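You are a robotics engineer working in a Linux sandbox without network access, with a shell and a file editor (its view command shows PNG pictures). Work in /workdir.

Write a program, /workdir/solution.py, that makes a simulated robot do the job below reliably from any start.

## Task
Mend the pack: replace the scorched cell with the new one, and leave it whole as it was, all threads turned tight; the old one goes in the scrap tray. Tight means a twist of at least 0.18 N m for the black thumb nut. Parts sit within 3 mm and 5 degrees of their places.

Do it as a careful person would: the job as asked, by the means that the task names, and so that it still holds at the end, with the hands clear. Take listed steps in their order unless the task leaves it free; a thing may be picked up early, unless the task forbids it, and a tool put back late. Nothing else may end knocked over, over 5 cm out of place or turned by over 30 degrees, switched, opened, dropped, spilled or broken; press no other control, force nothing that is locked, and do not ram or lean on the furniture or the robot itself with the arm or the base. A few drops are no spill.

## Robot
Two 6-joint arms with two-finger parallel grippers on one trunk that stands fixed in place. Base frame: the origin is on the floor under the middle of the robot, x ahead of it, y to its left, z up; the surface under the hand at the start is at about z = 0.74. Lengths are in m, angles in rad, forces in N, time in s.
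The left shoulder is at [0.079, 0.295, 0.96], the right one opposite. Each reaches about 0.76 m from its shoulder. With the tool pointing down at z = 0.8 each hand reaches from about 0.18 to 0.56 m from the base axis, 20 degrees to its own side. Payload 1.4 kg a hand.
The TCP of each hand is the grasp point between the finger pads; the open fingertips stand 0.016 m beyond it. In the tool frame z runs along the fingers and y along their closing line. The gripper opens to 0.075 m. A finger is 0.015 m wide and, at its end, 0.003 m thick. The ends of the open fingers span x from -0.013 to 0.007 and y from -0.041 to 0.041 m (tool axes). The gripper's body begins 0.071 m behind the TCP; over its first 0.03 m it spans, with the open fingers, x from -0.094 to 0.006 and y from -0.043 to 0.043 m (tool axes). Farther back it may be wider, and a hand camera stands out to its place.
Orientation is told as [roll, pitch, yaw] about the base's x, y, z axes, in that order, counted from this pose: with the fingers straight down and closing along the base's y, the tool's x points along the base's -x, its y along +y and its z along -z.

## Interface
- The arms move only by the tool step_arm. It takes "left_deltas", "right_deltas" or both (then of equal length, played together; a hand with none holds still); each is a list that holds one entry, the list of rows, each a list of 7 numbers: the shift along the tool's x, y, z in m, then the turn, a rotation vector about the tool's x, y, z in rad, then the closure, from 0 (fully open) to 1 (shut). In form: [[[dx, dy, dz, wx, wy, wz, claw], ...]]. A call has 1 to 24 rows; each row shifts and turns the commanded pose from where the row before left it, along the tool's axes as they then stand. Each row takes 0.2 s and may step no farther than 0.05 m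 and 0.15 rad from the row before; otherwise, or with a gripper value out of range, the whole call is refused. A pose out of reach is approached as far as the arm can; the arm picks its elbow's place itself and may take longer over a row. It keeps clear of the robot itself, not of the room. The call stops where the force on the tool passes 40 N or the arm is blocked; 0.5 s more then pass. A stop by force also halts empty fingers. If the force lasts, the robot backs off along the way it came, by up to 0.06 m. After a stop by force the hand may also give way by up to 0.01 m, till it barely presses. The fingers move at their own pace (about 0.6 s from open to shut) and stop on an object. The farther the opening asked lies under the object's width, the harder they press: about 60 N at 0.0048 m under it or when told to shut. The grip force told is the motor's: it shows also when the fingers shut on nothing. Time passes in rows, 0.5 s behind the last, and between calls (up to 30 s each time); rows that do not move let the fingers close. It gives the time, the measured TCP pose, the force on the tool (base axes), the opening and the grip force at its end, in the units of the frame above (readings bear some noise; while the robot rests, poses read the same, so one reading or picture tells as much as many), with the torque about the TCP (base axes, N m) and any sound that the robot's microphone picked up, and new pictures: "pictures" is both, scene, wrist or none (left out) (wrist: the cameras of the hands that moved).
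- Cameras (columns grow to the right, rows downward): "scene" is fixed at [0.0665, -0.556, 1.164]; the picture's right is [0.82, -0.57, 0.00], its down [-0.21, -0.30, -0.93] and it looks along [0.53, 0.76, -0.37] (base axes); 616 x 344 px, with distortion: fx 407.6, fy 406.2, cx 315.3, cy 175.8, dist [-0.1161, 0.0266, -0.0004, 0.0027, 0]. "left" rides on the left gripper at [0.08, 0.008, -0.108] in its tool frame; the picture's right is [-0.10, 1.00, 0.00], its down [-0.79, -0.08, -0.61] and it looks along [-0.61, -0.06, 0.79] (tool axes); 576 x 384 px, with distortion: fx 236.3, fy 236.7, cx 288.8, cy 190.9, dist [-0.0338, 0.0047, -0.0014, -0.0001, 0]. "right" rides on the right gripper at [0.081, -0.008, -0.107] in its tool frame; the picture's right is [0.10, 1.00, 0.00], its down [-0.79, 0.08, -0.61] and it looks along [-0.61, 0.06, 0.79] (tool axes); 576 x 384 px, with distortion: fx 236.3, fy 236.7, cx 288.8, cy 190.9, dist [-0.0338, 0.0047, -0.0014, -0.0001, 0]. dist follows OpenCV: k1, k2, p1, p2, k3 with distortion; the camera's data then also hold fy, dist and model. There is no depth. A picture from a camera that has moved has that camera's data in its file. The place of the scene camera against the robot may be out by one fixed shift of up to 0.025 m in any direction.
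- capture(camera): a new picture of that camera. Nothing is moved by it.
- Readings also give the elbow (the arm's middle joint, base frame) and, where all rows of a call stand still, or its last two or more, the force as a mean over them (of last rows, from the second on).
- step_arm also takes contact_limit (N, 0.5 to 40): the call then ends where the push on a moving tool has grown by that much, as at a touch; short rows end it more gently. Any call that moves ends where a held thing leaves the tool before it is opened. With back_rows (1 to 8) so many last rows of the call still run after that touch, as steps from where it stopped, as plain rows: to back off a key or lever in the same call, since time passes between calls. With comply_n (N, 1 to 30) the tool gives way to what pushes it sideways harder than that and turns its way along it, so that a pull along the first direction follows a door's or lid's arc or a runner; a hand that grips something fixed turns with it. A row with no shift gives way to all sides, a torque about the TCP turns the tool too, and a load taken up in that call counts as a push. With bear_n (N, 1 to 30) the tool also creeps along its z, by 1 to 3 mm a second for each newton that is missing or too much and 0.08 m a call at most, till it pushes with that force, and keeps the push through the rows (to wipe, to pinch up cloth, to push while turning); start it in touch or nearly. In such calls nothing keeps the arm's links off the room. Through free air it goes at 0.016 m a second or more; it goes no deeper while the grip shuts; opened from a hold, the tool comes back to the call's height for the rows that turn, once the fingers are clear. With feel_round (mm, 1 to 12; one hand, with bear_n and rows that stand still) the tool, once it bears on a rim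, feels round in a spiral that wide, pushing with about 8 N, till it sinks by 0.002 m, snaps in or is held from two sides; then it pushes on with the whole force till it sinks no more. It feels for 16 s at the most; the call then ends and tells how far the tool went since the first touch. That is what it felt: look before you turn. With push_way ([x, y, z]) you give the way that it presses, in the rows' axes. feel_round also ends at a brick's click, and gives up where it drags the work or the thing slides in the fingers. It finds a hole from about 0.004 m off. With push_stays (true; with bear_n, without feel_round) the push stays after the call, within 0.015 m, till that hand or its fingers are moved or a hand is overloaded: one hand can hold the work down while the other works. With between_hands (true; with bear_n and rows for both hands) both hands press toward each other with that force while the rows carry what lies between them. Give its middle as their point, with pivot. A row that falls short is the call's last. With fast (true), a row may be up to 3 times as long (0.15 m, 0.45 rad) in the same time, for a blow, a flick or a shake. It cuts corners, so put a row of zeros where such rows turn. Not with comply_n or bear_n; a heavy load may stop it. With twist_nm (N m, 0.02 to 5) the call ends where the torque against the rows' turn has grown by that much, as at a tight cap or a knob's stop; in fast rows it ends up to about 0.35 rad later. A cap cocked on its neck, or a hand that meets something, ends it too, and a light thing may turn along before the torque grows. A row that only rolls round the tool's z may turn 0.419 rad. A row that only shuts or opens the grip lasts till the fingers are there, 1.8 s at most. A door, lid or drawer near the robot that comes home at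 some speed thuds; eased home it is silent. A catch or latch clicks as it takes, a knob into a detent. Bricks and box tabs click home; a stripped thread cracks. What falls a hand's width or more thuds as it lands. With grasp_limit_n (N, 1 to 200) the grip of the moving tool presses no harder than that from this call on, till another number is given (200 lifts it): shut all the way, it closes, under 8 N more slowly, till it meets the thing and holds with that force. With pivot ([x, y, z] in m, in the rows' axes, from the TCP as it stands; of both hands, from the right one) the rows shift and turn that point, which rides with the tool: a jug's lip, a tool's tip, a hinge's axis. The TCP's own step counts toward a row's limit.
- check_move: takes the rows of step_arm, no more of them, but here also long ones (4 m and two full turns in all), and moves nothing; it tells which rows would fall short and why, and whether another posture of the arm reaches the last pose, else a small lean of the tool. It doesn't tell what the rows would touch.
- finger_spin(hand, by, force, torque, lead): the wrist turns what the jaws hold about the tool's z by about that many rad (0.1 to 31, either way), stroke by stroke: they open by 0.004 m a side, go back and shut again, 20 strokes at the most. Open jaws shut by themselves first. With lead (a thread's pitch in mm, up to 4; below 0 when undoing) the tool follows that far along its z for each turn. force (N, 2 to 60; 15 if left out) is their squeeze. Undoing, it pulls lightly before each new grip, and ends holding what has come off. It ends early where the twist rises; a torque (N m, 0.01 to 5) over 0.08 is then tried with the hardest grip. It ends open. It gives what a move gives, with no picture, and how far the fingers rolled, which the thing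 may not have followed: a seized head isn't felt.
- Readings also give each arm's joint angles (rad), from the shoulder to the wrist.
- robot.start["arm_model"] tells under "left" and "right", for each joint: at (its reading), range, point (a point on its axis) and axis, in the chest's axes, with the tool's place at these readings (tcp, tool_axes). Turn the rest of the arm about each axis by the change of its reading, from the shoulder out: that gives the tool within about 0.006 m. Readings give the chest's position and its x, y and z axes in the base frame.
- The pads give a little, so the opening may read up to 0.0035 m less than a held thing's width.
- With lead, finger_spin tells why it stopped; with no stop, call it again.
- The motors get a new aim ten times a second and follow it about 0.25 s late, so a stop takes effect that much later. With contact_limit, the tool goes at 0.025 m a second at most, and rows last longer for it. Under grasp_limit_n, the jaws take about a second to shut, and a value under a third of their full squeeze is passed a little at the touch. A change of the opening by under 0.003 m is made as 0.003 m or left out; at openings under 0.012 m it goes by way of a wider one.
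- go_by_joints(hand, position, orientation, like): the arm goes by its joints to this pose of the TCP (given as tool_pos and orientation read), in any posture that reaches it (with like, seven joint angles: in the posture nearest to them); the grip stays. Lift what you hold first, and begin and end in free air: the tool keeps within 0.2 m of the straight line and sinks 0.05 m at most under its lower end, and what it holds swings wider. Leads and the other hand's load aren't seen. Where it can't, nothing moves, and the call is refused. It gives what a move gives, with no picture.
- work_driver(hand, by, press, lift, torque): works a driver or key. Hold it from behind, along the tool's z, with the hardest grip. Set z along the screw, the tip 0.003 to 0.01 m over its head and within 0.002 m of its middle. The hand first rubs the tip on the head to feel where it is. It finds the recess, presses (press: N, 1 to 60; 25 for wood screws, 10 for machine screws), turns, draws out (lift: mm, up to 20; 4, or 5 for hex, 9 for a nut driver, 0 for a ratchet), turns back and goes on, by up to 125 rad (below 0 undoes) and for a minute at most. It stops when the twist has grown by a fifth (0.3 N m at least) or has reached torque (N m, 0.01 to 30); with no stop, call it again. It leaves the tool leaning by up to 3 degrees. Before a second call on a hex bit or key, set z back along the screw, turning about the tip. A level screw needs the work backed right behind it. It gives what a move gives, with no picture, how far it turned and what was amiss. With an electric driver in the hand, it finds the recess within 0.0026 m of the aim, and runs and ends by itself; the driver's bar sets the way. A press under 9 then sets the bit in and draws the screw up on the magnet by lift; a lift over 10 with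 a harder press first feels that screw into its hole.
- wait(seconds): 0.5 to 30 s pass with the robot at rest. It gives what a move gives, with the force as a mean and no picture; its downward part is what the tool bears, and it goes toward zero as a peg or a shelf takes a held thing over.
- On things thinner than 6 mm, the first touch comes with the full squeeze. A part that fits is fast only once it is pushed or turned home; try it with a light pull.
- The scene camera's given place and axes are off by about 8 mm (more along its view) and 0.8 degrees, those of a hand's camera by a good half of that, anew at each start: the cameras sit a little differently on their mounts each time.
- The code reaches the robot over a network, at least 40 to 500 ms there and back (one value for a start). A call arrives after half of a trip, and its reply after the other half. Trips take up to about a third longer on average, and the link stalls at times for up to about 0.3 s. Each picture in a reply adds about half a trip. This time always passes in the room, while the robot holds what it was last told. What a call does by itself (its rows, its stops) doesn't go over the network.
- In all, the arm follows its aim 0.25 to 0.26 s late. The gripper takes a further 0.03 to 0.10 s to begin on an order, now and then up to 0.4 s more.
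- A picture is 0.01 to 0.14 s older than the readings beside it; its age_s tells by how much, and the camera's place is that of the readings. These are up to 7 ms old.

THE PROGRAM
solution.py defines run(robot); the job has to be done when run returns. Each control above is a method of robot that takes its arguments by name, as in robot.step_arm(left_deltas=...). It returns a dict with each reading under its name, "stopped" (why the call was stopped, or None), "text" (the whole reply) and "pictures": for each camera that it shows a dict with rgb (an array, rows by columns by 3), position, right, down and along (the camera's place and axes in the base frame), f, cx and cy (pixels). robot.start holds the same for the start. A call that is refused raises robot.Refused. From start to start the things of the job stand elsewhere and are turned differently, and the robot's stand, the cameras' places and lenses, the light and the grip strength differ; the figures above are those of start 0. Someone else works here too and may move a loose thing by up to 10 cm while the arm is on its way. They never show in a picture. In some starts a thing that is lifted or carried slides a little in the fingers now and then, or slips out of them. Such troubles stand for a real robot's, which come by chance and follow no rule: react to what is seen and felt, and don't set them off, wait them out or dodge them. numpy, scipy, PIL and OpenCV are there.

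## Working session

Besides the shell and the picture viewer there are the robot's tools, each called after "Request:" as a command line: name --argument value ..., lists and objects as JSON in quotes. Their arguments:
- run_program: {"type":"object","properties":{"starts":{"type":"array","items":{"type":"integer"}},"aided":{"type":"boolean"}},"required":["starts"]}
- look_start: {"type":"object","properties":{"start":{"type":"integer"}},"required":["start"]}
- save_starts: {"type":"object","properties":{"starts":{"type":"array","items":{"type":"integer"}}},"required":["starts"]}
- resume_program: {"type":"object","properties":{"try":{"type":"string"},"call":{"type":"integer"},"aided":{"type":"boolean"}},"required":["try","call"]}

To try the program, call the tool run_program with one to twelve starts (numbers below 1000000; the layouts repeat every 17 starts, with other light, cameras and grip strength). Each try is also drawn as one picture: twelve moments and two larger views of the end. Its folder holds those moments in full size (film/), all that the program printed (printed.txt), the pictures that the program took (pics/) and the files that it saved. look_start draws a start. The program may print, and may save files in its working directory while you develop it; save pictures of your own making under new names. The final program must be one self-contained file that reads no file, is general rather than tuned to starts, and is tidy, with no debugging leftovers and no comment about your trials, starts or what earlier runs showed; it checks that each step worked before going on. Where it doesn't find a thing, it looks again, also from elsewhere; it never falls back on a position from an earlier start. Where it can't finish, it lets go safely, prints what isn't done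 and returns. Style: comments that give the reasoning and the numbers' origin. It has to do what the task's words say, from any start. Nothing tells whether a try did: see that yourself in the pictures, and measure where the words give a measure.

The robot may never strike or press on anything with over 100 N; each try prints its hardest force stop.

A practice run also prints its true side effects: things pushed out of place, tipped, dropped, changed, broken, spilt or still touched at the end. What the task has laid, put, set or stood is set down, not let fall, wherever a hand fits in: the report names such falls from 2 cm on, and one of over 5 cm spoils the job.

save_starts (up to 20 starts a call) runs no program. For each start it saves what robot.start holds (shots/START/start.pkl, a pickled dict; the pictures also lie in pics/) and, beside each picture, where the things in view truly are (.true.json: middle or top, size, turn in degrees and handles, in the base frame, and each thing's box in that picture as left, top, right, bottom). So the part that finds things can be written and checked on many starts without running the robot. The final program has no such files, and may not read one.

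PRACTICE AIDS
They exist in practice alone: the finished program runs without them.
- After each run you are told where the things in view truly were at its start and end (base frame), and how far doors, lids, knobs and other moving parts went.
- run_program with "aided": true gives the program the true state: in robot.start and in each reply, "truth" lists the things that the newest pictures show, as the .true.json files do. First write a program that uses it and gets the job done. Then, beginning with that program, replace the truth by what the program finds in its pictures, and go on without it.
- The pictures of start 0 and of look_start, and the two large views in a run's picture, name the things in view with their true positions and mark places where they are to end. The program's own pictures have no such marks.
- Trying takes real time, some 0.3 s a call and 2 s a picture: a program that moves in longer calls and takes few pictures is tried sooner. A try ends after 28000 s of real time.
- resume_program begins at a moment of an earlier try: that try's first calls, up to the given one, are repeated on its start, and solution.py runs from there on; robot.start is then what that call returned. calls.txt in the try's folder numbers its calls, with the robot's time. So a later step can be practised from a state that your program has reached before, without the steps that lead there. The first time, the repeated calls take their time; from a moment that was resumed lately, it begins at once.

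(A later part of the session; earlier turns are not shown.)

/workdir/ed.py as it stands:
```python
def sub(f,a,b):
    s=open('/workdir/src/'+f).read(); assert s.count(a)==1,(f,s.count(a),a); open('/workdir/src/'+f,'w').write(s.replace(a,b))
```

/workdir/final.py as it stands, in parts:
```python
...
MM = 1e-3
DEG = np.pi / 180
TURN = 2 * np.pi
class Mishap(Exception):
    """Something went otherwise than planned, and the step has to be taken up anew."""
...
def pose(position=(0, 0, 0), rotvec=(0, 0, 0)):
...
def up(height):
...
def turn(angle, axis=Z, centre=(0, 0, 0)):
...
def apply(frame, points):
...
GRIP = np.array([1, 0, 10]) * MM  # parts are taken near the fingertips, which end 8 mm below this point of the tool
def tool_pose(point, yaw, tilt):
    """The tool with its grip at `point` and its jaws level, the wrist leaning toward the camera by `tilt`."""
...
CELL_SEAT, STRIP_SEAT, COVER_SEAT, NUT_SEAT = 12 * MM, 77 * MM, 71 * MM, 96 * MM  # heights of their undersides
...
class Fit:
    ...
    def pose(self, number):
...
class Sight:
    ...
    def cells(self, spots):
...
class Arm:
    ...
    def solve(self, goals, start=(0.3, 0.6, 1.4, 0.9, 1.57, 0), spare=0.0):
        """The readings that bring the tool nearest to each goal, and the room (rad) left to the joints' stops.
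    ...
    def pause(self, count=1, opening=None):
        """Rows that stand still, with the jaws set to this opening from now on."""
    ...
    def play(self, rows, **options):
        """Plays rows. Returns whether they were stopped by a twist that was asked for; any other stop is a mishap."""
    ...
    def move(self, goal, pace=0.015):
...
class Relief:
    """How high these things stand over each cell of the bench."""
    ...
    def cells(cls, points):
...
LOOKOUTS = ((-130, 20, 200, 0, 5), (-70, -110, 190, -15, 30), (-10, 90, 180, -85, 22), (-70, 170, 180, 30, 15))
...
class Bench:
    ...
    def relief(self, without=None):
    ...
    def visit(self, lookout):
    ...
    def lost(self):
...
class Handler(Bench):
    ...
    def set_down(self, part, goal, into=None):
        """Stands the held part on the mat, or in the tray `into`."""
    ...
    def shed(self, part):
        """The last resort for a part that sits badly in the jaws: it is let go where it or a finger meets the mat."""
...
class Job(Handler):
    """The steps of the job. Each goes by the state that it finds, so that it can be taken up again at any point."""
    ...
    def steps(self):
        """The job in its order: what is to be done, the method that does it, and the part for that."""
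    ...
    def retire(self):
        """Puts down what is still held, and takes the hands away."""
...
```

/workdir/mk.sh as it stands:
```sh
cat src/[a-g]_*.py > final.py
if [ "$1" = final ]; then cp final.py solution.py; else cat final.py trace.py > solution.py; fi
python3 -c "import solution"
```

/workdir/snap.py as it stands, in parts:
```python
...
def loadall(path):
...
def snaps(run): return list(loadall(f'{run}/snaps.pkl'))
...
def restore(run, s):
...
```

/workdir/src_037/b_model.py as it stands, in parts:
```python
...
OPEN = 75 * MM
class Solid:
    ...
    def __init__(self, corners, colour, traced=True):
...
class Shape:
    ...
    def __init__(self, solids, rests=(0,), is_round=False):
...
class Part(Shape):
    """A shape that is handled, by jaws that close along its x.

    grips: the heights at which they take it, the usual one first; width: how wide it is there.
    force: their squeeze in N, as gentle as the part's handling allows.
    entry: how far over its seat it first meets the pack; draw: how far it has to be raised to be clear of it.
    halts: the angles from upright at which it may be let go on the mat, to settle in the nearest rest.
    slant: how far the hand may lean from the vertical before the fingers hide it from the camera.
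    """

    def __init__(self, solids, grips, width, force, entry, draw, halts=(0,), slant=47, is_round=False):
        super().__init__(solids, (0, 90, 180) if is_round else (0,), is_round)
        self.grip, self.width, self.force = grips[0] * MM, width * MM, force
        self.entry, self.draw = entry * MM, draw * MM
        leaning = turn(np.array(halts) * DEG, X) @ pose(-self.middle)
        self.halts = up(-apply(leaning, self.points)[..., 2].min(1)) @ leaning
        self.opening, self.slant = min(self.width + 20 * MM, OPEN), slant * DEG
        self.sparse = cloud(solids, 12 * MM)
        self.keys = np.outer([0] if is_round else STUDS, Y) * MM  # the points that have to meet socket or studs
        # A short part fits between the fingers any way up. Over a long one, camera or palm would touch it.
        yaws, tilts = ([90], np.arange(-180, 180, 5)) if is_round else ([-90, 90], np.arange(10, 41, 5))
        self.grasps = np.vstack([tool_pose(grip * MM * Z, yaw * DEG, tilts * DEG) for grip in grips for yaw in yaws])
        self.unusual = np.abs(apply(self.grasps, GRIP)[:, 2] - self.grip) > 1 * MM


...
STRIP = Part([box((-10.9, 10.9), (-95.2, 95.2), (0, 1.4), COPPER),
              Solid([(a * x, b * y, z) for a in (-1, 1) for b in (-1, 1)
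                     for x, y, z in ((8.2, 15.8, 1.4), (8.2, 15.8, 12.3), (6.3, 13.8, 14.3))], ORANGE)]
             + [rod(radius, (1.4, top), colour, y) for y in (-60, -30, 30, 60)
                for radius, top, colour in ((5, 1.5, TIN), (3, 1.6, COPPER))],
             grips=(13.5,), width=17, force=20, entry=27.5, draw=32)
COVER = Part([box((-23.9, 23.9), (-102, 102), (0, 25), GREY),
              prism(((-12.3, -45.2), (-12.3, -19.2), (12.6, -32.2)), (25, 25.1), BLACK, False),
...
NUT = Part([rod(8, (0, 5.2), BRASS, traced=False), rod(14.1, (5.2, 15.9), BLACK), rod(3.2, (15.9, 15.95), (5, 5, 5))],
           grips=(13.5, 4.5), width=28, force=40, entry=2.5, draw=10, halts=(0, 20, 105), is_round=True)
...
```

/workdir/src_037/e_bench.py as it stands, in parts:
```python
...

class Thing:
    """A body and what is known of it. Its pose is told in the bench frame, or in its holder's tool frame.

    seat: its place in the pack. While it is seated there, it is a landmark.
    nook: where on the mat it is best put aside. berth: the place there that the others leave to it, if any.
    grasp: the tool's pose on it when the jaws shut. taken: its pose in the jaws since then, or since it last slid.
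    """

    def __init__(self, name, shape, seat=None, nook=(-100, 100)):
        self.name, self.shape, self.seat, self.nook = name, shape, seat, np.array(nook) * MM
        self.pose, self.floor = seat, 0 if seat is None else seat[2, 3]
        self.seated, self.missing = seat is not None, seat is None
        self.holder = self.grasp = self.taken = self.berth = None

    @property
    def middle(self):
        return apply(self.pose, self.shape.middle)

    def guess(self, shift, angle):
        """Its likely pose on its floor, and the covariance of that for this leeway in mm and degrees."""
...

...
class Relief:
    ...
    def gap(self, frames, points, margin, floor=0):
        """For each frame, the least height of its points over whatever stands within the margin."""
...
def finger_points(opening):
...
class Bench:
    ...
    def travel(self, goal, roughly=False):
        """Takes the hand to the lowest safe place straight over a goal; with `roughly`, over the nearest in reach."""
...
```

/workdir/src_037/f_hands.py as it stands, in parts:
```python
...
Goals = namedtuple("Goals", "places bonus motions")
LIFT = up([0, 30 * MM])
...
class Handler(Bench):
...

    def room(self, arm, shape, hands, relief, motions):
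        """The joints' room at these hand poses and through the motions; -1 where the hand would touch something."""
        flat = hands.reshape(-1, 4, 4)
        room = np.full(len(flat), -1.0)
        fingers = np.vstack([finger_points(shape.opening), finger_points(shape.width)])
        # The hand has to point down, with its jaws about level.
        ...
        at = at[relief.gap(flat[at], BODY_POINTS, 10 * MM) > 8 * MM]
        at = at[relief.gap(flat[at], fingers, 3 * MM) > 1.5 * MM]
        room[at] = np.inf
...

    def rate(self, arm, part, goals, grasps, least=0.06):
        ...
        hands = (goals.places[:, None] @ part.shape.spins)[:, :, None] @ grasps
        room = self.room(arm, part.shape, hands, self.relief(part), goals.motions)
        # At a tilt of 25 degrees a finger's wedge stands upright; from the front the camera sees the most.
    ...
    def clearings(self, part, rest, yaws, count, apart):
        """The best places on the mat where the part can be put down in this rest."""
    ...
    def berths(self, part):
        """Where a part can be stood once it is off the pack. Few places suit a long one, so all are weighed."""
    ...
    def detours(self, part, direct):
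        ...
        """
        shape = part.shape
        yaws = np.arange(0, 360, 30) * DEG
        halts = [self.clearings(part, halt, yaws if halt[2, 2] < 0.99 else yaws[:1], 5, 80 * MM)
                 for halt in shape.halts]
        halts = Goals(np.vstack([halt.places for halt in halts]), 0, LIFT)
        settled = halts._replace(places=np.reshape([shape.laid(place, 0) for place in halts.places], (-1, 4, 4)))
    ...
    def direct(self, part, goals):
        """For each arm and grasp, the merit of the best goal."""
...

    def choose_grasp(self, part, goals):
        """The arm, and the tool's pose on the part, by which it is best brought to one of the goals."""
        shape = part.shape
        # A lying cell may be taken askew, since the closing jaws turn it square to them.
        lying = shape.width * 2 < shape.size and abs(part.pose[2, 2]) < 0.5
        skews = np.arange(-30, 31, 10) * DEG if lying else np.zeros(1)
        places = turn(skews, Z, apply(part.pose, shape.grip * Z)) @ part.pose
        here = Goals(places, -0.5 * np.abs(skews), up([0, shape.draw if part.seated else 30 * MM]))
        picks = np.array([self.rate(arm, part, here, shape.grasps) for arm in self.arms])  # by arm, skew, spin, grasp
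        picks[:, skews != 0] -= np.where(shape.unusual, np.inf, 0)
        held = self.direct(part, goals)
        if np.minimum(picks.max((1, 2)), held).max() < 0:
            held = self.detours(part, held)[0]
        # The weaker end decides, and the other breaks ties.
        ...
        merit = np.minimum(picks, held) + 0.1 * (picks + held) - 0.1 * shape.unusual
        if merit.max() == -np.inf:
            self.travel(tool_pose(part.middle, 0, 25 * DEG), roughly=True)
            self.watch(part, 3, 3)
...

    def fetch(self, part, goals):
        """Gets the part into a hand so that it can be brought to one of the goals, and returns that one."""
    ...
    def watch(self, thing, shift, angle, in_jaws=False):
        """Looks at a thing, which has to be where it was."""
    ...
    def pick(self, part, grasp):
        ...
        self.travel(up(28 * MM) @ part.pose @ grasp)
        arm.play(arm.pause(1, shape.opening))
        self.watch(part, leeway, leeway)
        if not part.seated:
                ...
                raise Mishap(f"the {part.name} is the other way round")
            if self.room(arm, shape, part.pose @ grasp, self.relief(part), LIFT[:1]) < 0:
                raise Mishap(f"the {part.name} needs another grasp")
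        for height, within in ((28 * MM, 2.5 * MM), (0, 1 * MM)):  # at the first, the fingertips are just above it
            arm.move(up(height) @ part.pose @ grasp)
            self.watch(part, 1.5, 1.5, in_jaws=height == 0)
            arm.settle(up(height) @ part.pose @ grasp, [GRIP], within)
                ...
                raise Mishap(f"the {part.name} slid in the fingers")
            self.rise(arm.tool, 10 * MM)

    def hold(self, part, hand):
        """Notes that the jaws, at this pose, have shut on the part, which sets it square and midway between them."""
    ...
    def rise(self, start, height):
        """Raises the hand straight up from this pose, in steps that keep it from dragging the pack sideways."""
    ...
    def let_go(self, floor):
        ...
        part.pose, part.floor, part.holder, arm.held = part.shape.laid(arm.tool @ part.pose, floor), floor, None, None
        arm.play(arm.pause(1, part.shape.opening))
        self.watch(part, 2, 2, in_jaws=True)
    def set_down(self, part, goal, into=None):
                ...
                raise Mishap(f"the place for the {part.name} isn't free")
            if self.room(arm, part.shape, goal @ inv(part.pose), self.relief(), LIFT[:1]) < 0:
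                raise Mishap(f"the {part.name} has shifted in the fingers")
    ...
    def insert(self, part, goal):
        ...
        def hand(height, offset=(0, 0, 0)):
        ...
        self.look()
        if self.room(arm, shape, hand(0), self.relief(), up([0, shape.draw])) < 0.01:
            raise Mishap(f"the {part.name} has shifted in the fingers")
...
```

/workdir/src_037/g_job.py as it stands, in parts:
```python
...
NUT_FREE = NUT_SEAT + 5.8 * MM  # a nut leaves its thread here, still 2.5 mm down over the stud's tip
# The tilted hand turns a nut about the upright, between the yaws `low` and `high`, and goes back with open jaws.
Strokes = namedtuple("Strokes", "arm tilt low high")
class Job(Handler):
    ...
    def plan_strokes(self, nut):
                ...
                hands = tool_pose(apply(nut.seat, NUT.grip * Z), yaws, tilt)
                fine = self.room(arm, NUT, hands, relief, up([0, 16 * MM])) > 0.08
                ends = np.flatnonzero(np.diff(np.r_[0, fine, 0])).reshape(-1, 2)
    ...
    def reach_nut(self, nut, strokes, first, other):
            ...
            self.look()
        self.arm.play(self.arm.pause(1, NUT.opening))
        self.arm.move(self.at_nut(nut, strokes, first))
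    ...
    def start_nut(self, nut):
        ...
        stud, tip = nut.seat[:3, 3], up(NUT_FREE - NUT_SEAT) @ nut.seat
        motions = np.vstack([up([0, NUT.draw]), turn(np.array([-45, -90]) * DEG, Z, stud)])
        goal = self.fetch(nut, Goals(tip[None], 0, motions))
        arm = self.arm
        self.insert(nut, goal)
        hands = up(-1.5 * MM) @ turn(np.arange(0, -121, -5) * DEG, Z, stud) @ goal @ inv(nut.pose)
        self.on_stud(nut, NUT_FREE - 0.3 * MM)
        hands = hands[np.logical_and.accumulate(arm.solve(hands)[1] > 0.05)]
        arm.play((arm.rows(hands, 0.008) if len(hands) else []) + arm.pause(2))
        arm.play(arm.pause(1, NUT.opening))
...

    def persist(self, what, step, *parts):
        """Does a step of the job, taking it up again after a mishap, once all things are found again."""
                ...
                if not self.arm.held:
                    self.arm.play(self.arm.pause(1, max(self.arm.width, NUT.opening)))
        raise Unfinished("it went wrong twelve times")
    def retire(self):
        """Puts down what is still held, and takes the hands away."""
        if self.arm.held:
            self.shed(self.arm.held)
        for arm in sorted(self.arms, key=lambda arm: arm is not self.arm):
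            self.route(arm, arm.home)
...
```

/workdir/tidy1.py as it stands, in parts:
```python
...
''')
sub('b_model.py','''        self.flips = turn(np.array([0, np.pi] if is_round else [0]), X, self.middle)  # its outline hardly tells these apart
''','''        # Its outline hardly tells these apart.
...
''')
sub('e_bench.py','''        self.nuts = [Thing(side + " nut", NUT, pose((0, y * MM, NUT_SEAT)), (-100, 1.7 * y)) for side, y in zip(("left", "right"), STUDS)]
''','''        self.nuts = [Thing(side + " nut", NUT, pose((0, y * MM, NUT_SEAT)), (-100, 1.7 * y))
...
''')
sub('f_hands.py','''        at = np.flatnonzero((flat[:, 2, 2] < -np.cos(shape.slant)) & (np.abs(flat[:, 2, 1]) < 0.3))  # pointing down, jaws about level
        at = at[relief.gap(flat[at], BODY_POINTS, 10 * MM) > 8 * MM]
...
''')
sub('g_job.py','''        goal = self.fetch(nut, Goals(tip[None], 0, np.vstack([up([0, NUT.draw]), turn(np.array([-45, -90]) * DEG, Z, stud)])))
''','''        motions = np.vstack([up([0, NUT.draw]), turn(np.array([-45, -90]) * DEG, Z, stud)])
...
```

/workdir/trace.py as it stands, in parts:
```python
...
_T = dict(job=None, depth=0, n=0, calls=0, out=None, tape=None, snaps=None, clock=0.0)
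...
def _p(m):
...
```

```bash
cd /workdir; export OMP_NUM_THREADS=1 OPENBLAS_NUM_THREADS=1; python3 - <<'E'
from ed import sub
# --- nut strokes keep the elbow bent, also for leaving upward
sub('g_job.py', '''fine = self.room(arm, NUT, hands, relief, up([0, 16 * MM])) > 0.08''', '''fine = self.room(arm, nut, hands, relief, LIFT) > AMPLE''')
sub('g_job.py', '''# The tilted hand turns a nut''', '''AMPLE = 0.15  # the joints' room, in rad, in which the hand rises from a nut without straying against it
# The tilted hand turns a nut''')
sub('g_job.py', '''        motions = np.vstack([up([0, NUT.draw]), turn(np.array([-45, -90]) * DEG, Z, stud)])
        goal = self.fetch(nut, Goals(tip[None], 0, motions))
''', '''        yaws = np.arange(0, -121, -5) * DEG
        motions = (LIFT[:, None] @ turn(np.array([0, -45, -90]) * DEG, Z, stud)).reshape(-1, 4, 4)
        goal = self.fetch(nut, Goals(tip[None], 0, motions))
''')
sub('g_job.py', '''turn(np.arange(0, -121, -5) * DEG, Z, stud) @ goal''', '''turn(yaws, Z, stud) @ goal''')
sub('g_job.py', '''        hands = hands[np.logical_and.accumulate(arm.solve(hands)[1] > 0.05)]
''', '''        # It goes on beyond the planned quarter turn as far as the joints have ample room.
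        room = arm.solve(LIFT[:, None] @ hands)[1].min(0)
        hands = hands[np.logical_and.accumulate(room > AMPLE * (yaws < -92 * DEG))]
''')
# --- narrow jaws for a part that is hemmed in
sub('b_model.py', '''        self.opening, self.slant = min(self.width + 20 * MM, OPEN), slant * DEG
''', '')
sub('b_model.py', '''        self.entry, self.draw = entry * MM, draw * MM
''', '''        self.entry, self.draw, self.slant = entry * MM, draw * MM, slant * DEG
''')
sub('e_bench.py', '''class Thing:
''', '''# How far each open finger is kept from a part: as a rule, and where a neighbour leaves no more.
WIDE, NARROW = 10 * MM, 3.5 * MM


class Thing:
''')
sub('e_bench.py', '''        self.holder = self.grasp = self.taken = self.berth = None
''', '''        self.holder = self.grasp = self.taken = self.berth = None
        self.clearance = WIDE
''')
sub('e_bench.py', '''    def guess(self, shift, angle):''', '''    @property
    def opening(self):
        return self.shape.width + 2 * self.clearance

    def guess(self, shift, angle):''')
sub('f_hands.py', '''    def room(self, arm, shape, hands, relief, motions):
        """The joints' room at these hand poses and through the motions; -1 where the hand would touch something."""
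        flat = hands.reshape(-1, 4, 4)
''', '''    def room(self, arm, part, hands, relief, motions):
        """The joints' room at these hand poses and through the motions; -1 where the hand would touch something."""
        shape, flat = part.shape, hands.reshape(-1, 4, 4)
''')
sub('f_hands.py', 'finger_points(shape.opening)', 'finger_points(part.opening)')
sub('f_hands.py', 'relief.gap(flat[at], fingers, 3 * MM)', 'relief.gap(flat[at], fingers, 0.3 * part.clearance)')
sub('f_hands.py', 'self.room(arm, part.shape, hands,', 'self.room(arm, part, hands,')
sub('f_hands.py', 'self.room(arm, shape, part.pose @ grasp,', 'self.room(arm, part, part.pose @ grasp,')
sub('f_hands.py', 'self.room(arm, part.shape, goal @', 'self.room(arm, part, goal @')
sub('f_hands.py', 'self.room(arm, shape, hand(0),', 'self.room(arm, part, hand(0),')
sub('f_hands.py', '''        if merit.max() == -np.inf:
            self.travel(tool_pose''', '''        if merit.max() == -np.inf and part.clearance == WIDE and not part.seated:
            part.clearance = NARROW
            return self.choose_grasp(part, goals)
        if merit.max() == -np.inf:
            part.clearance = WIDE
            self.travel(tool_pose''')
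sub('f_hands.py', '''        arm.play(arm.pause(1, shape.opening))
        self.watch(part, leeway, leeway)''', '''        arm.play(arm.pause(1, part.opening))
        self.watch(part, leeway, leeway)''')
sub('f_hands.py', '''        for height, within in ((28 * MM, 2.5 * MM), (0, 1 * MM)):  # at the first, the fingertips are just above it
            arm.move(up(height) @ part.pose @ grasp)
''', '''        # At the first height the fingertips are just above it. The closer they have to pass it, the slower they go.
        for height, within in ((28 * MM, part.clearance / 4), (0, 1 * MM)):
            arm.move(up(height) @ part.pose @ grasp, 1.5 * part.clearance)
''')
sub('f_hands.py', '''            arm.play(arm.pause(1, shape.opening))
            raise Mishap(f"the fingers missed''', '''            arm.play(arm.pause(1, part.opening))
            raise Mishap(f"the fingers missed''')
sub('f_hands.py', '''            self.rise(arm.tool, 10 * MM)
''', '''            self.rise(arm.tool, 10 * MM)
        part.clearance = WIDE
''')
sub('f_hands.py', 'arm.pause(1, part.shape.opening)', 'arm.pause(1, part.opening)')
s=open('src/g_job.py').read()
s=s.replace('max(self.arm.width, NUT.opening)','@@@').replace('NUT.opening','nut.opening')
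open('src/g_job.py','w').write(s)
E
grep -n '@@@' -B8 -A3 src/g_job.py; cat src/c_edges.py | sed -n 120,378p
```

```text
251-        for _ in range(12):
252-            try:
253-                for thing in self.lost() if self.sight else []:
254-                    self.recover(thing)
255-                return step(*parts)
256-            except (Mishap, np.linalg.LinAlgError) as mishap:  # a fit that breaks down calls for a new picture too
257-                print(f"While trying to {what}: {mishap}.")
258-                if not self.arm.held:
259:                    self.arm.play(self.arm.pause(1, @@@))
260-        raise Unfinished("it went wrong twelve times")
261-
262-    def retire(self):
        spots, normals = picture.project(found[:, :3]), found[:, 3:5]
        # A point counts where two clearly different colours meet, each wider than the pictures' blur.
        probes = spots[:, None] + np.array([-1.6, -0.2, 0.2, 1.6])[:, None] * normals[:, None]
        which, colour, _ = first_hits(scene, picture.rays(probes.reshape(-1, 2)))
        which, colour = which.reshape(-1, 4), colour.reshape(-1, 4, 3)
        inside, outside = tone(colour[:, 1]), tone(colour[:, 2])
        keep = ((which[:, 1] == found[:, 5]) & (colour >= 0).all((1, 2))
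                & (colour[:, 0] == colour[:, 1]).all(1) & (colour[:, 2] == colour[:, 3]).all(1)
                & (norm(np.minimum(heed(inside), heed(outside)) * (inside - outside), axis=1) > 1.6))
        self.picture = picture
        self.points, self.spots, self.normals = found[keep, :3], spots[keep], normals[keep]
        self.numbers, own, other = found[keep, 6].astype(int), colour[keep, 1], colour[keep, 2]
        # Hue is blurred more than brightness: two pixels from an edge, a fifth of it comes from the other side.
        bleed = 0.2 * (other - own - (other - own).mean(1, keepdims=True))
        self.inside, self.outside = tone(own + bleed), tone(other - bleed)
        # A body as bright as the mat is told from it by hue alone, or its shadow would pass for its edge.
        contrast, shade = (outside - inside)[keep], unit(np.array(BLUE) ** self.GAMMA)
        self.by_hue = (other == BLUE).all(1) & (np.abs(contrast[:, 0]) < 0.45 * norm(contrast[:, 1:], axis=1))
        self.step = other ** self.GAMMA - own ** self.GAMMA
        self.step -= np.outer(self.step @ shade * self.by_hue, shade)

    def slopes(self):
        """Pixels that each point moves outward for a small motion told in the camera's frame."""
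        depth = self.points[:, 2:]
        push = np.c_[self.normals, -(self.normals * self.points[:, :2] / depth).sum(1)] * self.picture.f / depth
        return np.c_[push, np.cross(self.points, push)]

    def search(self, reach):
        """Places across the outline, half a pixel apart; how much each looks like the edge that is due
        (0 to 1); and how steeply the colour changes there."""
        wide = np.arange(-reach - 2, reach + 2.25, 0.5)
        spots = self.spots[:, None] + wide[:, None] * self.normals[:, None]
        along = (self.normals[:, ::-1] * [1, -1])[:, None]
        rgb = sum(self.picture.colours(spots + side * along) for side in (-1, 0, 1)) / 3
        seen, inside, outside = tone(rgb), self.inside[:, None], self.outside[:, None]
        before, after = seen[:, :-8], seen[:, 8:]
        weights = np.minimum(heed(inside), heed(outside))
        due = weights * (outside - inside)
        rise = np.clip((weights * (after - before) * due).sum(2) / (due * due).sum(2), 0, 1)
        # What lies behind a body is less sure than its own colour.
        score = rise * alike(before, inside) * (0.4 + 0.6 * alike(after, outside))
        level = (np.maximum(rgb, 0) ** self.GAMMA * unit(self.step)[:, None]).sum(2)
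        gradient = gaussian_filter1d(level, 1.2, axis=1, order=1)[:, 4:-4]
        return wide[4:-4], score * self.picture.shows(spots[:, 4:-4], 1), gradient

    def matches(self, reach):
        """Each point's offset to its edge, from the steepest place near the best score, and that score."""
        offsets, score, gradient = self.search(reach)
        rows = np.arange(len(score))
        best = (score * np.exp(-0.5 * (offsets / reach) ** 2)).argmax(1)
        near = np.abs(np.arange(len(offsets)) - best[:, None]) <= 3
        peak = np.clip(np.where(near, gradient, -np.inf).argmax(1), 1, len(offsets) - 2)
        a, b, c = (gradient[rows, peak + k] for k in (-1, 0, 1))
        sharp = (b >= a) & (b >= c) & (b > 0)
        shift = 0.25 * (a - c) / np.minimum(a - 2 * b + c, -1e-9)
        return offsets[peak] + shift * sharp, score[rows, best] * sharp

    def sweep(self, slopes, doubt):
        """The correction, among ever closer draws from its covariance, that lays the most points on edges."""
        dice = np.random.default_rng(0)
        root = np.linalg.cholesky(doubt)
        moves = slopes @ root
        reach = float(np.clip(np.ceil(3 * np.percentile(norm(moves, axis=1), 80)), 4, 60))
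        sharp = self.search(reach)[1]
        rows, mean, shape = np.arange(len(moves)), np.zeros(6), np.eye(6)
        for blur in np.geomspace(max(reach / 8, 1), 0.7, 7 if reach > 8 else 3):
            score = gaussian_filter1d(maximum_filter(sharp, (1, int(2 * blur) | 1)), 2 * blur, axis=1)
            score = np.pad(score, ((0, 0), (1, 1)))
            draws = mean + dice.standard_normal((1500, 6)) @ shape.T
            at = np.clip(np.rint((draws @ moves.T + reach) * 2).astype(int) + 1, 0, score.shape[1] - 1)
            merit = score[rows, at].mean(1) - 0.002 * (draws ** 2).sum(1)
            best = draws[np.argsort(merit)[-60:]]
            mean, shape = best.mean(0), np.linalg.cholesky(1.5 * np.cov(best.T) + 1e-6 * np.eye(6))
        return root @ mean


class Fit:
    """Lays bodies on one picture, by moving the view and the sought bodies within their doubts.

    doubts: the covariance of the view (in the camera's axes), then that of each sought body (in its own).
    By the bodies' numbers, `due` counts the outline points in view and `found` those that lie on an edge.
    `support` is that share for the motion that they tell least: low for a long body that has moved lengthwise.
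    """

    def __init__(self, picture, view, bodies, doubts):
        self.picture, self.view, self.bodies = picture, view, bodies
        prior = block_diag(*doubts) + 1e-12 * np.eye(6 * len(doubts))
        self.shift, self.doubt = np.zeros(len(prior)), prior
        self.due, self.found, self.support = np.zeros((3, len(doubts)))
        for number in range(len(doubts)):
            # The camera first, then body by body: draws are dense enough in six unknowns at a time.
            outline, slopes = self.trace(4.0, number or None)
            if len(slopes) >= 8:
                own, step = slice(6 * number, 6 * number + 6), np.zeros(len(prior))
                step[own] = outline.sweep(slopes[:, own], prior[own, own])
                self.advance(step)
        stiffness = inv(prior)
        for reach in (4, 3, 2, 2):
            outline, slopes = self.trace(2.5)
            if len(slopes) < 8:
                return
            offsets, score = outline.matches(reach)
            # Neighbouring points err together, so each counts as good to a pixel only, and the shapes to 0.2 mm.
            grain = np.hypot(1, 0.2 * MM * picture.f / outline.points[:, 2])
            offsets, slopes, step = offsets / grain, slopes / grain[:, None], np.zeros(len(prior))
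            for _ in range(5):
                weight = np.clip(3 * score - 0.3, 0, 1) / (1 + ((offsets - slopes @ step) / (0.35 * reach)) ** 2) ** 2
                self.doubt = inv((slopes.T * weight) @ slopes + stiffness)
                step = self.doubt @ ((slopes.T * weight) @ offsets - stiffness @ self.shift)
            self.advance(step)
        on_edge = (score > 0.2) & (np.abs(offsets - slopes @ step) < 1 + 0.6 * outline.by_hue)
        self.due = np.bincount(outline.numbers, minlength=len(doubts))
        self.found = np.bincount(outline.numbers, on_edge, len(doubts))
        for number in range(1, len(doubts)):
            own = slice(6 * number, 6 * number + 6)
            told, due = ((slopes[:, own].T * counts) @ slopes[:, own] + stiffness[own, own] for counts in (on_edge, 1))
            self.support[number] = np.linalg.eigvals(np.linalg.solve(due, told)).real.min()

    def trace(self, spacing, only=None):
        """The outline as it stands, and the pixels that its points move with each unknown."""
        outline = Outline(self.picture, in_camera(self.bodies, self.view), spacing, only)
        moves = outline.slopes()
        slopes = np.zeros((len(moves), len(self.shift)))
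        for body in self.bodies:
            own = outline.numbers == body.number
            slopes[own, :6] = 0 if body.rides else moves[own]
            if body.number:
                frame = body.pose if body.rides else self.view @ body.pose
                slopes[own, 6 * body.number:6 * body.number + 6] = moves[own] @ adjoint(frame)
        return outline, slopes

    def advance(self, step):
        self.shift = self.shift + step
        moves = exp(step.reshape(-1, 6))
        self.view = moves[0] @ self.view
        self.bodies = [body._replace(pose=body.pose @ moves[body.number]) if body.number else body
                       for body in self.bodies]

    def pose(self, number):
        return next(body.pose for body in self.bodies if body.number == number)

    def quality(self, number):
        """The share of a body's outline that was found; a glimpse of under 20 points counts for less."""
        return self.found[number] / max(self.due[number], 20)

    def is_sound(self):
        """Whether the bodies on the bench bear the view out, or are too little in sight to speak against it."""
        numbers = list({body.number for body in self.bodies if body.number is not None and not body.rides})
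        return self.found[numbers].sum() > 0.4 * self.due[numbers].sum() or self.due[numbers].sum() < 20

    def shows(self, number, in_jaws=False):
        """Whether a body is where it was laid. Shadows and sheen can cost it half of its outline.

        Between the open jaws little shows of its ends, but there it hasn't been moved lengthwise either.
        """
        return self.quality(number) > 0.4 and (in_jaws or self.support[number] > 0.15)


# ---------------------------------------------------------------- searching a picture by colour

class Sight:
    """A picture beside what the known bodies should make of it, on a grid of 3 pixels."""

    STEP, MIDDLE = 3, np.array([105, 70])

    def __init__(self, picture, view, bodies):
        self.picture, self.view, self.matched = picture, view, {}
        spots = np.stack(np.meshgrid(*(self.STEP * np.arange(-half, half + 1.0) for half in self.MIDDLE)), axis=-1)
        rgb = sum(picture.colours(spots + shift) for shift in circle(1, 4)) / 4
        self.tones, self.mat = tone(rgb), is_mat(rgb)
        self.hand, scene = [body for body in bodies if body.rides], in_camera(bodies, view)
        hits = first_hits(scene, picture.rays(spots).reshape(-1, 3))
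        which, due, depth = (values.reshape(spots.shape[:2] + values.shape[1:]) for values in hits)
        self.depth = np.where(picture.shows(spots) & (due[..., 0] >= 0), depth, 0)
        self.owner = np.array([index for index, body in enumerate(bodies) for _ in body.solids] + [-1])[which]
        # A colour is strange if it isn't the mat's and no known body within two grid steps accounts for it.
        due = np.where(due[..., :1] >= 0, tone(due), tone(np.array(BLACK)))
        due[(due == tone(np.array(BLUE, float))).all(-1)] = 0
        known = [alike(self.tones, np.roll(due, (a, b), axis=(0, 1))) for a in (-2, 0, 2) for b in (-2, 0, 2)]
        self.strange = np.clip(1.2 - 2 * np.max(known, axis=0), 0, 1) * ~self.mat

    def cells(self, spots):
        at = np.clip(np.rint(spots / self.STEP), -self.MIDDLE, self.MIDDLE).astype(int) + self.MIDDLE
        return at[..., 1], at[..., 0]

    def find(self, points):
        """The grid cells of points in the bench frame, and whether no known body hides them."""
        points = apply(self.view, points)
        at = self.cells(self.picture.project(points))
        return at, (points[..., 2] < self.depth[at] + 6 * MM) & (self.depth[at] > 0)

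    def facing(self, places, marks):
        """The marks of a body at these poses, in the bench frame, and how squarely each faces the camera."""
        eye = inv(self.view @ places)[..., None, :3, 3]
        return apply(places, marks[:, :3]), (unit(eye - marks[:, :3]) * marks[:, 3:6]).sum(-1)

    def maps(self, shape):
        """How well each grid cell matches each of a shape's colours, with some allowance for shading."""
        if shape not in self.matched:
            match = np.minimum(1.5 * alike(self.tones[:, :, None], tone(shape.colours)), 1)
            self.matched[shape] = match * ((0.3 + 0.7 * self.strange) * ~self.mat)[..., None]
        return self.matched[shape]

    def likeness(self, shape, rest, places):
        """From 0 to 1 for a shape moved from `rest` by each of `places`: all its colours show there,
        no mat shows just inside its rim, and none of its colours just outside."""
        marks = shape.marks[shape.marks[:, 3:6] @ rest[2, :3] > -0.5][:140]
        patches = (marks[:, None, 6:] == shape.colours).all(-1)
        points, facing = self.facing(places @ rest, marks)
        at, seen = self.find(points)
        facing = np.maximum(facing, 0) + 1e-9
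        sizes = (facing * seen + 1e-9) @ patches
        matches = (self.maps(shape)[(*at, patches.argmax(1))] * facing * seen) @ patches / np.maximum(sizes, 1e-9)
        # In a geometric mean one colour can't make up for another: a white wall isn't half a pack.
        inside = np.exp((sizes * np.log(matches + 0.05)).sum(-1) / sizes.sum(-1))
        in_view = np.minimum(sizes.sum(-1) / facing.sum(-1) / 0.7, 1)
        corners = self.picture.project(apply(self.view @ places @ rest, shape.corners))
        outward = circle(1, 12)
        rim = np.take_along_axis(corners, (corners @ outward.T).argmax(1)[..., None], axis=1)
        rim = np.hstack([rim + share * (np.roll(rim, -1, axis=1) - rim) for share in (0.25, 0.75)])
        outward = np.vstack([unit(outward + np.roll(outward, -1, axis=0))] * 2)
        inner, outer = self.cells(rim - 2 * outward), self.cells(rim + 4 * outward)
        seen = self.depth[outer] > 0
        spill = ((self.maps(shape).max(-1)[outer] * seen).sum(-1) + 1) / (seen.sum(-1) + 1)
        return inside * in_view * (1 - spill) * (1 - 0.7 * self.mat[inner].mean(-1))

    def scan(self, shape, spots, yaws, rise=0):
        """The likeliest few poses of a shape that rests near one of these spots, give or take `rise` in height."""
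        at, seen = self.find(spots + apply(shape.rests[0], shape.middle))
        spots = spots[seen & (maximum_filter(self.maps(shape).max(-1), 3)[at] > 0.4)]
        dice, eye, found = np.random.default_rng(0), inv(self.view)[:3, 3], []
        for rest in shape.rests if len(spots) else []:
            upright = shape.is_round and abs(rest[2, 2]) > 0.5
            places = (pose(spots)[:, None] @ turn(yaws[:1] if upright else yaws)).reshape(-1, 4, 4)
            scores = in_batches(lambda some: self.likeness(shape, rest, some), places, 2000)
            for _ in range(max(6 // len(shape.rests), 3)):
                best = places[scores.argmax()]
                near = norm(places[:, :3, 3] - best[:3, 3], axis=1) < max(shape.size / 4, 15 * MM)
                scores[near & (places[:, :3, 0] @ best[:3, 0] > np.cos(40 * DEG))] = 0
                for size in (1, 0.6, 0.35, 0.2):
                    steps = size * dice.standard_normal((300, 6)) * (np.arange(300) > 0)[:, None]
                    sight_line = (best[:3, 3] - eye) / (best[2, 3] - eye[2])
                    slide = exp(steps * [2 * MM + shape.size / 30, 2 * MM + shape.size / 30, 0, 0, 0, 6 * DEG])
                    tries = pose(rise * steps[:, 2:3] * sight_line) @ best @ slide
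                    merits = self.likeness(shape, rest, tries)
                    best = tries[merits.argmax()]
                found.append((merits.max(), best @ rest))
        return [place for merit, place in sorted(found, key=lambda pair: -pair[0])[:5] if merit > 0.15]

    def agreement(self, shape, place):
        """How well a body's colours show at this pose, each colour counting the same however small its patch."""
        points, facing = self.facing(place, shape.marks)
        seen = self.find(points)[1] & (facing > 0.3)
        spots = self.picture.project(apply(self.view, points))
        match = alike(tone(self.picture.colours(spots[None])[0]), tone(shape.marks[:, 6:]))
        patches = [seen & (shape.marks[:, 6:] == colour).all(1) for colour in shape.colours]
        return np.mean([match[patch].mean() for patch in patches if patch.sum() >= 5] or [0])
```

```bash
cd /workdir; export OMP_NUM_THREADS=1 OPENBLAS_NUM_THREADS=1; python3 - <<'E'
from ed import sub
sub('g_job.py', '''                print(f"While trying to {what}: {mishap}.")
                if not self.arm.held:
                    self.arm.play(self.arm.pause(1, @@@))
''', '''                print(f"While trying to {what}: {mishap}.")
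''')
sub('g_job.py', '''            try:
                for thing in self.lost()''', '''            try:
                self.unclench()
                for thing in self.lost()''')
sub('g_job.py', '''    def persist(self, what''', '''    def unclench(self):
        """Opens jaws that a mishap has left shut with nothing to carry: they may be on a nut that is on its thread."""
        if self.arm.claw == 1 and not self.arm.held:
            self.arm.play(self.arm.pause(1, self.arm.width + 2 * WIDE))

    def persist(self, what''')
sub('g_job.py', '''        if self.arm.held:
            self.shed(self.arm.held)
''', '''        self.unclench()
        if self.arm.held:
            self.shed(self.arm.held)
''')
E
sh mk.sh final; ls -d runs/036*; cat > t41.py <<'E'
"""How often is there no grasp for a part that has been moved by up to 10 cm?"""
from snap import *
from snap import _T,_p
rng=np.random.default_rng(int(sys.argv[1])); N=int(sys.argv[2]); names=sys.argv[3].split(',')
for run in sys.argv[4:]:
    run=glob.glob(f'runs/{run}*')[0]
    S=[{k:v for k,v in s.items() if k!='picture'} for s in loadall(f'{run}/snaps.pkl')]
    for name in names:
        def state(s): return next(t for t in s['state']['things'] if t['name'].startswith(name))
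        c=[s for s in S if 'pick' in s['chain'] and not state(s)['seated'] and not state(s)['holder'] and not state(s)['missing'] and (name=='new' or state(s)['pose'][2,3]<0.01)
           and norm(apply(inv(state(s)['pose']),(lambda j:apply(j.arm.tool,GRIP))(restore(run,s)[0]))[:2])<0.02]
        s=c[0]; res=[]
        while len(res)<N:
            job,_=restore(run,s); part=next(t for t in job.things if t.name.startswith(name)); part.clearance=WIDE
            r,a=rng.uniform(0.03,0.1),rng.uniform(0,TURN)
            new=pose((r*np.cos(a),r*np.sin(a),0))@part.pose
            if job.relief(part).within(0.01)[Relief.cells(apply(new,part.shape.points))].max()>0: continue
            if apply(job.arm.bench@new,part.shape.points)[:,0].min()<0.25: continue
            part.pose=new
            if part.shape is NUT:
                stud=part.seat[:3,3]; goals=Goals((up(NUT_FREE-NUT_SEAT)@part.seat)[None],0,(LIFT[:, None] @ turn(np.array([0, -45, -90]) * DEG, Z, stud)).reshape(-1, 4, 4))
            else: goals=Goals(part.seat[None],0,up([0,part.shape.draw]))
            def boom(*a,**k): raise Mishap('x')
            job.travel=boom
            try: job.choose_grasp(part,goals); res.append('W' if part.clearance==WIDE else 'n')
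            except Mishap: res.append('-'); print('   none at',_p(new),'base',apply(job.arm.bench,part.middle)[:2]*1000)
        print(run[-3:],name,''.join(res),flush=True)
E
timeout 570 python3 t41.py 0 12 contact,cover 036_start221 036_start222 036_start223 036_start229
```

```text
runs/036_start217
runs/036_start221
runs/036_start222
runs/036_start223
runs/036_start224
runs/036_start227
runs/036_start229
runs/036_start243
runs/036_start254
runs/036_start262
   none at [-78.0 -8.3 0.1 | 0.0 -0.2 0.0] base [460.6  85.5]
   none at [-79.3 31.7 0.1 | 0.0 -0.2 0.0] base [461.1 125.4]
   none at [-70.9 -18.6 0.1 | 0.0 -0.2 0.0] base [467.3  74.8]
   none at [-78.9 3.3 0.1 | 0.0 -0.2 0.0] base [460.2  97.1]
   none at [-75.4 -27.3 0.1 | 0.0 -0.2 0.0] base [462.4  66.4]
221 contact -W-W-Wnnn--W
221 cover WWWWWWWWWWWW
   none at [-81.8 29.4 -0.3 | -0.1 -0.3 -0.5] base [395.9 126.6]
222 contact W-nWWWWWWWWW
222 cover WWWWWWWWWWWn
   none at [-72.4 28.0 -0.1 | -0.1 -0.4 -0.1] base [468.  119.7]
   none at [-72.0 22.2 -0.1 | -0.1 -0.4 -0.1] base [468.4 113.9]
223 contact nWWWW-nWWn-W
223 cover WWWWWWWWWWWW
   none at [-70.2 -16.8 0.2 | 0.2 0.0 -0.3] base [483.3  68.6]
   none at [-70.8 26.5 0.2 | 0.2 0.0 -0.3] base [478.4 111.6]
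   none at [-77.5 -30.4 0.2 | 0.2 0.0 -0.3] base [477.5  54.4]
   none at [-74.6 -36.0 0.2 | 0.2 0.0 -0.3] base [480.9  49.1]
   none at [-79.3 23.5 0.2 | 0.2 0.0 -0.3] base [470.2 107.8]
   none at [-77.6 29.3 0.2 | 0.2 0.0 -0.3] base [471.4 113.7]
229 contact WnW-W-W----W
229 cover WWWWWWWWWWWW
```

```bash
cd /workdir; export OMP_NUM_THREADS=1 OPENBLAS_NUM_THREADS=1; python3 - <<'E'
from ed import sub
sub('b_model.py', '''    """A shape that is handled, by jaws that close along its x.

    grips: the heights at which they take it, the usual one first; width: how wide it is there.
''', '''    """A shape that is handled, by a hand that is turned on it by one of `yaws`: at 90 the jaws close along its x.

    grips: the heights at which they take it, the usual one first; width: how wide it is there.
''')
sub('b_model.py', '''    def __init__(self, solids, grips, width, force, entry, draw, halts=(0,), slant=47, is_round=False):''',
 '''    def __init__(self, solids, grips, width, force, entry, draw, yaws=(-90, 90), halts=(0,), slant=47, is_round=False):''')
sub('b_model.py', '''if is_round else ([-90, 90], np.arange(10, 41, 5))''', '''if is_round else (yaws, np.arange(10, 41, 5))''')
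sub('b_model.py', '''COVER = Part(''', '''# Close beside the pack there is no room for the palm over it; its handle is then taken by the ends.
STRIP_BY_ENDS = Part(STRIP.solids, grips=(13.5,), width=32, force=20, entry=27.5, draw=32, yaws=(0, 180))
COVER = Part(''')
sub('f_hands.py', '''    def choose_grasp(self, part, goals):
        """The arm, and the tool's pose on the part, by which it is best brought to one of the goals."""
''', '''    def best_grasp(self, part, goals):
        """The arm, and the tool's pose on the part, by which it is best brought to one of the goals; or None."""
''')
sub('f_hands.py', '''        if merit.max() == -np.inf and part.clearance == WIDE and not part.seated:
            part.clearance = NARROW
            return self.choose_grasp(part, goals)
        if merit.max() == -np.inf:
            part.clearance = WIDE
            self.travel(tool_pose(part.middle, 0, 25 * DEG), roughly=True)
            self.watch(part, 3, 3)
            raise Mishap(f"no grasp brings the {part.name} to its place")
''', '''        if merit.max() == -np.inf:
            return None
''')
sub('f_hands.py', '''    def fetch(self, part, goals):''', '''    def choose_grasp(self, part, goals):
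        """The best grasp of the usual kind; for a part that is hemmed in, one with narrow jaws or from another side."""
        for shape in (STRIP, STRIP_BY_ENDS) if part is self.strip else (part.shape,):
            for clearance in (WIDE, NARROW):
                part.shape, part.clearance = shape, clearance
                choice = self.best_grasp(part, goals)
                if choice:
                    return choice
        self.travel(tool_pose(part.middle, 0, 25 * DEG), roughly=True)
        self.watch(part, 3, 3)
        raise Mishap(f"no grasp brings the {part.name} to its place")

    def fetch(self, part, goals):''')
E
sh mk.sh final; sed -i "s/res.append('W' if part.clearance==WIDE else 'n')/res.append(('Wn' if part.shape is not STRIP_BY_ENDS else 'Ee')[part.clearance!=WIDE])/" t41.py
timeout 570 python3 t41.py 0 16 contact 036_start221 036_start222 036_start223 036_start229 036_start262 036_start224 036_start243
```

```text
221 contact EWEWEWnnnEEWWEnW
222 contact nWWWWWWWWWWWWEWE
223 contact nWWWWEnWWnEWWWnW
229 contact EWEWEEEEWWEWWnEn
262 contact nWWWWWWnWWnWWWWW
224 contact nEnnWEWWEnnnWWWW
243 contact WWEWEEEWWWEnWWEE
```

```bash
cd /workdir; export OMP_NUM_THREADS=1 OPENBLAS_NUM_THREADS=1; timeout 575 python3 t41.py 1 12 left,right,cover 036_start221 036_start222 036_start262 036_start224 036_start243 2>&1 | tail -40
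```

```text
221 left WWWWWWWWWWWW
221 right WWWWWWWWWWWW
221 cover WWWWWWWWWWWW
222 left WWWWWWWWWWWW
222 right WWWWWWWWWWWW
222 cover WWWWWWWWWWWW
262 left WWWWWWWWWWWW
262 right WWWWWWWWWWWW
   none at [-238.6 -258.8 -0.1 | 0.2 0.4 29.9] base [ 454.3 -263.1]
   none at [-225.6 -242.4 -0.1 | 0.2 0.4 29.9] base [ 452.2 -242.3]
   none at [-159.0 -223.0 -0.1 | 0.2 0.4 29.9] base [ 486.6 -182. ]
   none at [-197.4 -264.9 -0.1 | 0.2 0.4 29.9] base [ 488.1 -238.8]
   none at [-168.6 -247.3 -0.1 | 0.2 0.4 29.9] base [ 496.6 -206.1]
   none at [-217.3 -208.2 -0.1 | 0.2 0.4 29.9] base [ 434.4 -211.9]
   none at [-223.5 -220.2 -0.1 | 0.2 0.4 29.9] base [ 438.3 -224.8]
262 cover -W---W-W-W-W
224 left WWWWWWWWWWWW
224 right WWWWWWWWWWWW
224 cover WWWWWWWWWWWW
243 left WWWWWWWWWWWW
243 right WWWWWWWWWWWW
243 cover WWWWWWWWWWWW
```

```bash
cd /workdir; export OMP_NUM_THREADS=1 OPENBLAS_NUM_THREADS=1; timeout 575 python3 t41.py 1 8 new 036_start221 036_start222 036_start262 036_start224 036_start243 036_start254 2>&1 | tail -40
```

```text
221 new WWWWWWWW
222 new WWWWWWWW
262 new WWWWWWWW
224 new WWWWWWWW
   none at [67.6 34.8 12.4 | 69.0 70.0 69.9] base [634.8 234.6]
243 new WWWWWW-W
254 new WWWWWWWW
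```

```bash
cd /workdir; export OMP_NUM_THREADS=1 OPENBLAS_NUM_THREADS=1; python3 - <<'E'
from ed import sub
sub('f_hands.py', '''        shape = part.shape
        yaws = np.arange(0, 360, 30) * DEG
        halts = [self.clearings(part, halt, yaws if halt[2, 2] < 0.99 else yaws[:1], 5, 80 * MM)
                 for halt in shape.halts]
''', '''        shape, yaws = part.shape, np.arange(0, 360, 30) * DEG
        if shape.is_round:
            halts = [self.clearings(part, halt, yaws if halt[2, 2] < 0.99 else yaws[:1], 5, 80 * MM)
                     for halt in shape.halts]
        else:
            halts = [self.berths(part)]
''')
sub('f_hands.py', '''        held = self.direct(part, goals)
        if np.minimum(picks.max((1, 2)), held).max() < 0:
''', '''        held = self.direct(part, goals)
        if np.minimum(picks.max((1, 2)), held).max() < 0 and picks.max() > -np.inf:
''')
E
sh mk.sh final; time timeout 575 python3 t41.py 1 8 cover 036_start262 2>&1 | tail -40
```

```text
262 cover WWWWWWWW
real	0m12.698s
user	0m12.503s
sys	0m0.188s
```

```bash
cd /workdir; awk 'length>120{print FILENAME": "FNR}' src/*.py; cat > stage1.py <<'E'


# ======================================================= STAGED TEST
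def _staged(robot):
    start = dict(robot.start)
    print(sorted(start))
    start["pictures"] = {n: robot.capture(camera=n)["pictures"][n] for n in ("left", "right")}
    robot.start = start
    job = Job(robot)
    for t, at in ((job.strip, (-133, 24)), (job.cover, (-179, 0)), (job.nuts[0], (-100, 150)), (job.nuts[1], (-99, -160))):
        t.seated, t.missing, t.floor, t.pose = False, False, 0, pose(np.r_[at, 0] * MM)
    job.things.remove(job.new_cell)
    job.persist("survey", job.survey)
    job.persist("put in the strip (narrow)", job.put_back, job.strip)
    print("narrow done", job.strip.shape is STRIP_BY_ENDS, _T["clock"])
    def stage(place):
        job.space = lambda part, places, booked=(): np.ones(places.shape[:-2])
        job.set_down(job.strip, job.fetch(job.strip, Goals(place[None], 0, LIFT)))
        del job.space
    for place in (pose((-0.070, 0.02, 0)), pose((-0.076, -0.03, 0), (0, 0, 0.06))):
        job.persist("stage", stage, place)
        print("staged", job.strip.shape is STRIP_BY_ENDS, _T["clock"])
        job.visit(LOOKOUTS[0])
        job.persist("put in the strip (ends)", job.put_back, job.strip)
        print("in", job.strip.shape is STRIP_BY_ENDS, _T["clock"])
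    for step in job.steps()[-4:-2]:
        job.persist(*step)
    job.retire()
_run = _staged
E
cat final.py trace.py stage1.py > solution.py; python3 -c "import solution"
```

```text
(no output)
```

Request:
resume_program --try "037_start231" --call 582

```text
start 231: the program ran to its end; ended at 1361 s after 1 calls; force stops 0; side effects: none; picture: runs/039_start231/film.png
truly, at the start (base frame, m): green cell middle [0.54, 0.16, 0.784], turned -90.0 degrees; green cell middle [0.54, 0.13, 0.784], turned -90.0 degrees; green cell middle [0.54, 0.1, 0.784], turned -90.0 degrees; new cell middle [0.631, 0.05, 0.772], turned 80.0 degrees; green cell middle [0.54, 0.04, 0.784], turned -90.0 degrees; pack cover middle [0.54, 0.1, 0.824], turned -90.0 degrees; black thumb nut middle [0.54, 0.187, 0.844], turned -90.0 degrees; black thumb nut middle [0.54, 0.013, 0.844], turned -90.0 degrees; scorched cell middle [0.54, 0.07, 0.784], turned -90.0 degrees; scrap top [0.54, -0.17, 0.744], turned -90.0 degrees; scrap tray middle [0.54, -0.17, 0.757], turned -90.0 degrees; five-cell pack base middle [0.54, 0.1, 0.797], turned -90.0 degrees
truly, at the end (base frame, m): green cell middle [0.54, 0.16, 0.784], turned -90.0 degrees; green cell middle [0.54, 0.13, 0.784], turned -90.0 degrees; green cell middle [0.54, 0.1, 0.784], turned -90.0 degrees; new cell middle [0.54, 0.071, 0.784], turned 6.0 degrees; green cell middle [0.54, 0.04, 0.784], turned -90.0 degrees; contact strip middle [0.407, 0.124, 0.747], turned -90.0 degrees; pack cover middle [0.361, 0.1, 0.752], turned -90.0 degrees; black thumb nut middle [0.44, 0.25, 0.748], turned -90.0 degrees; black thumb nut middle [0.441, -0.06, 0.748], turned -52.0 degrees; scorched cell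 middle [0.524, -0.171, 0.776], turned 15.0 degrees; scrap top [0.54, -0.17, 0.744], turned -90.0 degrees
['arm_model', 'chest axes', 'chest position', 'clock', 'left_elbow', 'left_force', 'left_grip_width', 'left_gripper_force', 'left_joint angles', 'left_orientation', 'left_tool_pos', 'left_torque', 'pictures', "right joints allow a turn about the tool's z of", 'right_elbow', 'right_force', 'right_grip_width', 'right_gripper_force', 'right_joint angles', 'right_orientation', 'right_tool_pos', 'right_torque', 'stopped', 'text']
Traceback (most recent call last):
  File "solution.py", line 2058, in run
    _run(_Rec(robot))
    ~~~~^^^^^^^^^^^^^
  File "solution.py", line 2069, in _staged
    start["pictures"] = {n: robot.capture(camera=n)["pictures"][n] for n in ("left", "right")}
                            ~~~~~~~~~~~~~^^^^^^^^^^
  File "solution.py", line 1984, in call
    _T['calls'] += 1; _T['clock'] = r['clock']
                                    ~^^^^^^^^^
KeyError: 'clock'
```

```bash
cd /workdir; sed -i 's/robot.capture(camera=n)/robot.robot.capture(camera=n)/; /print(sorted(start))/d' stage1.py; cat final.py trace.py stage1.py > solution.py; python3 -c "import solution"
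```

```text
(no output)
```

Request:
resume_program --try "037_start231" --call 582

```text
start 231: the program ran to its end; ended at 2395 s after 508 calls; force stops 0; side effects: none; picture: runs/040_start231/film.png
truly, at the start (base frame, m): green cell middle [0.54, 0.16, 0.784], turned -90.0 degrees; green cell middle [0.54, 0.13, 0.784], turned -90.0 degrees; green cell middle [0.54, 0.1, 0.784], turned -90.0 degrees; new cell middle [0.631, 0.05, 0.772], turned 80.0 degrees; green cell middle [0.54, 0.04, 0.784], turned -90.0 degrees; pack cover middle [0.54, 0.1, 0.824], turned -90.0 degrees; black thumb nut middle [0.54, 0.187, 0.844], turned -90.0 degrees; black thumb nut middle [0.54, 0.013, 0.844], turned -90.0 degrees; scorched cell middle [0.54, 0.07, 0.784], turned -90.0 degrees; scrap top [0.54, -0.17, 0.744], turned -90.0 degrees; scrap tray middle [0.54, -0.17, 0.757], turned -90.0 degrees; five-cell pack base middle [0.54, 0.1, 0.797], turned -90.0 degrees
truly, at the end (base frame, m): green cell middle [0.54, 0.13, 0.784], turned -90.0 degrees; green cell middle [0.54, 0.1, 0.784], turned -90.0 degrees; new cell middle [0.539, 0.071, 0.784], turned 5.0 degrees; green cell middle [0.539, 0.04, 0.784], turned -90.0 degrees; pack cover middle [0.54, 0.101, 0.824], turned -90.0 degrees; black thumb nut middle [0.44, 0.25, 0.748], turned -90.0 degrees; black thumb nut middle [0.54, 0.013, 0.844], turned -68.0 degrees; scorched cell middle [0.524, -0.171, 0.776], turned 15.0 degrees; scrap top [0.54, -0.17, 0.744], turned -90.0 degrees
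narrow done False 1521.3
staged True 1596.9
in True 1661.7
staged True 1730.1
While trying to put in the strip (ends): the contact strip isn't down in its seat.
in False 1860.5
```

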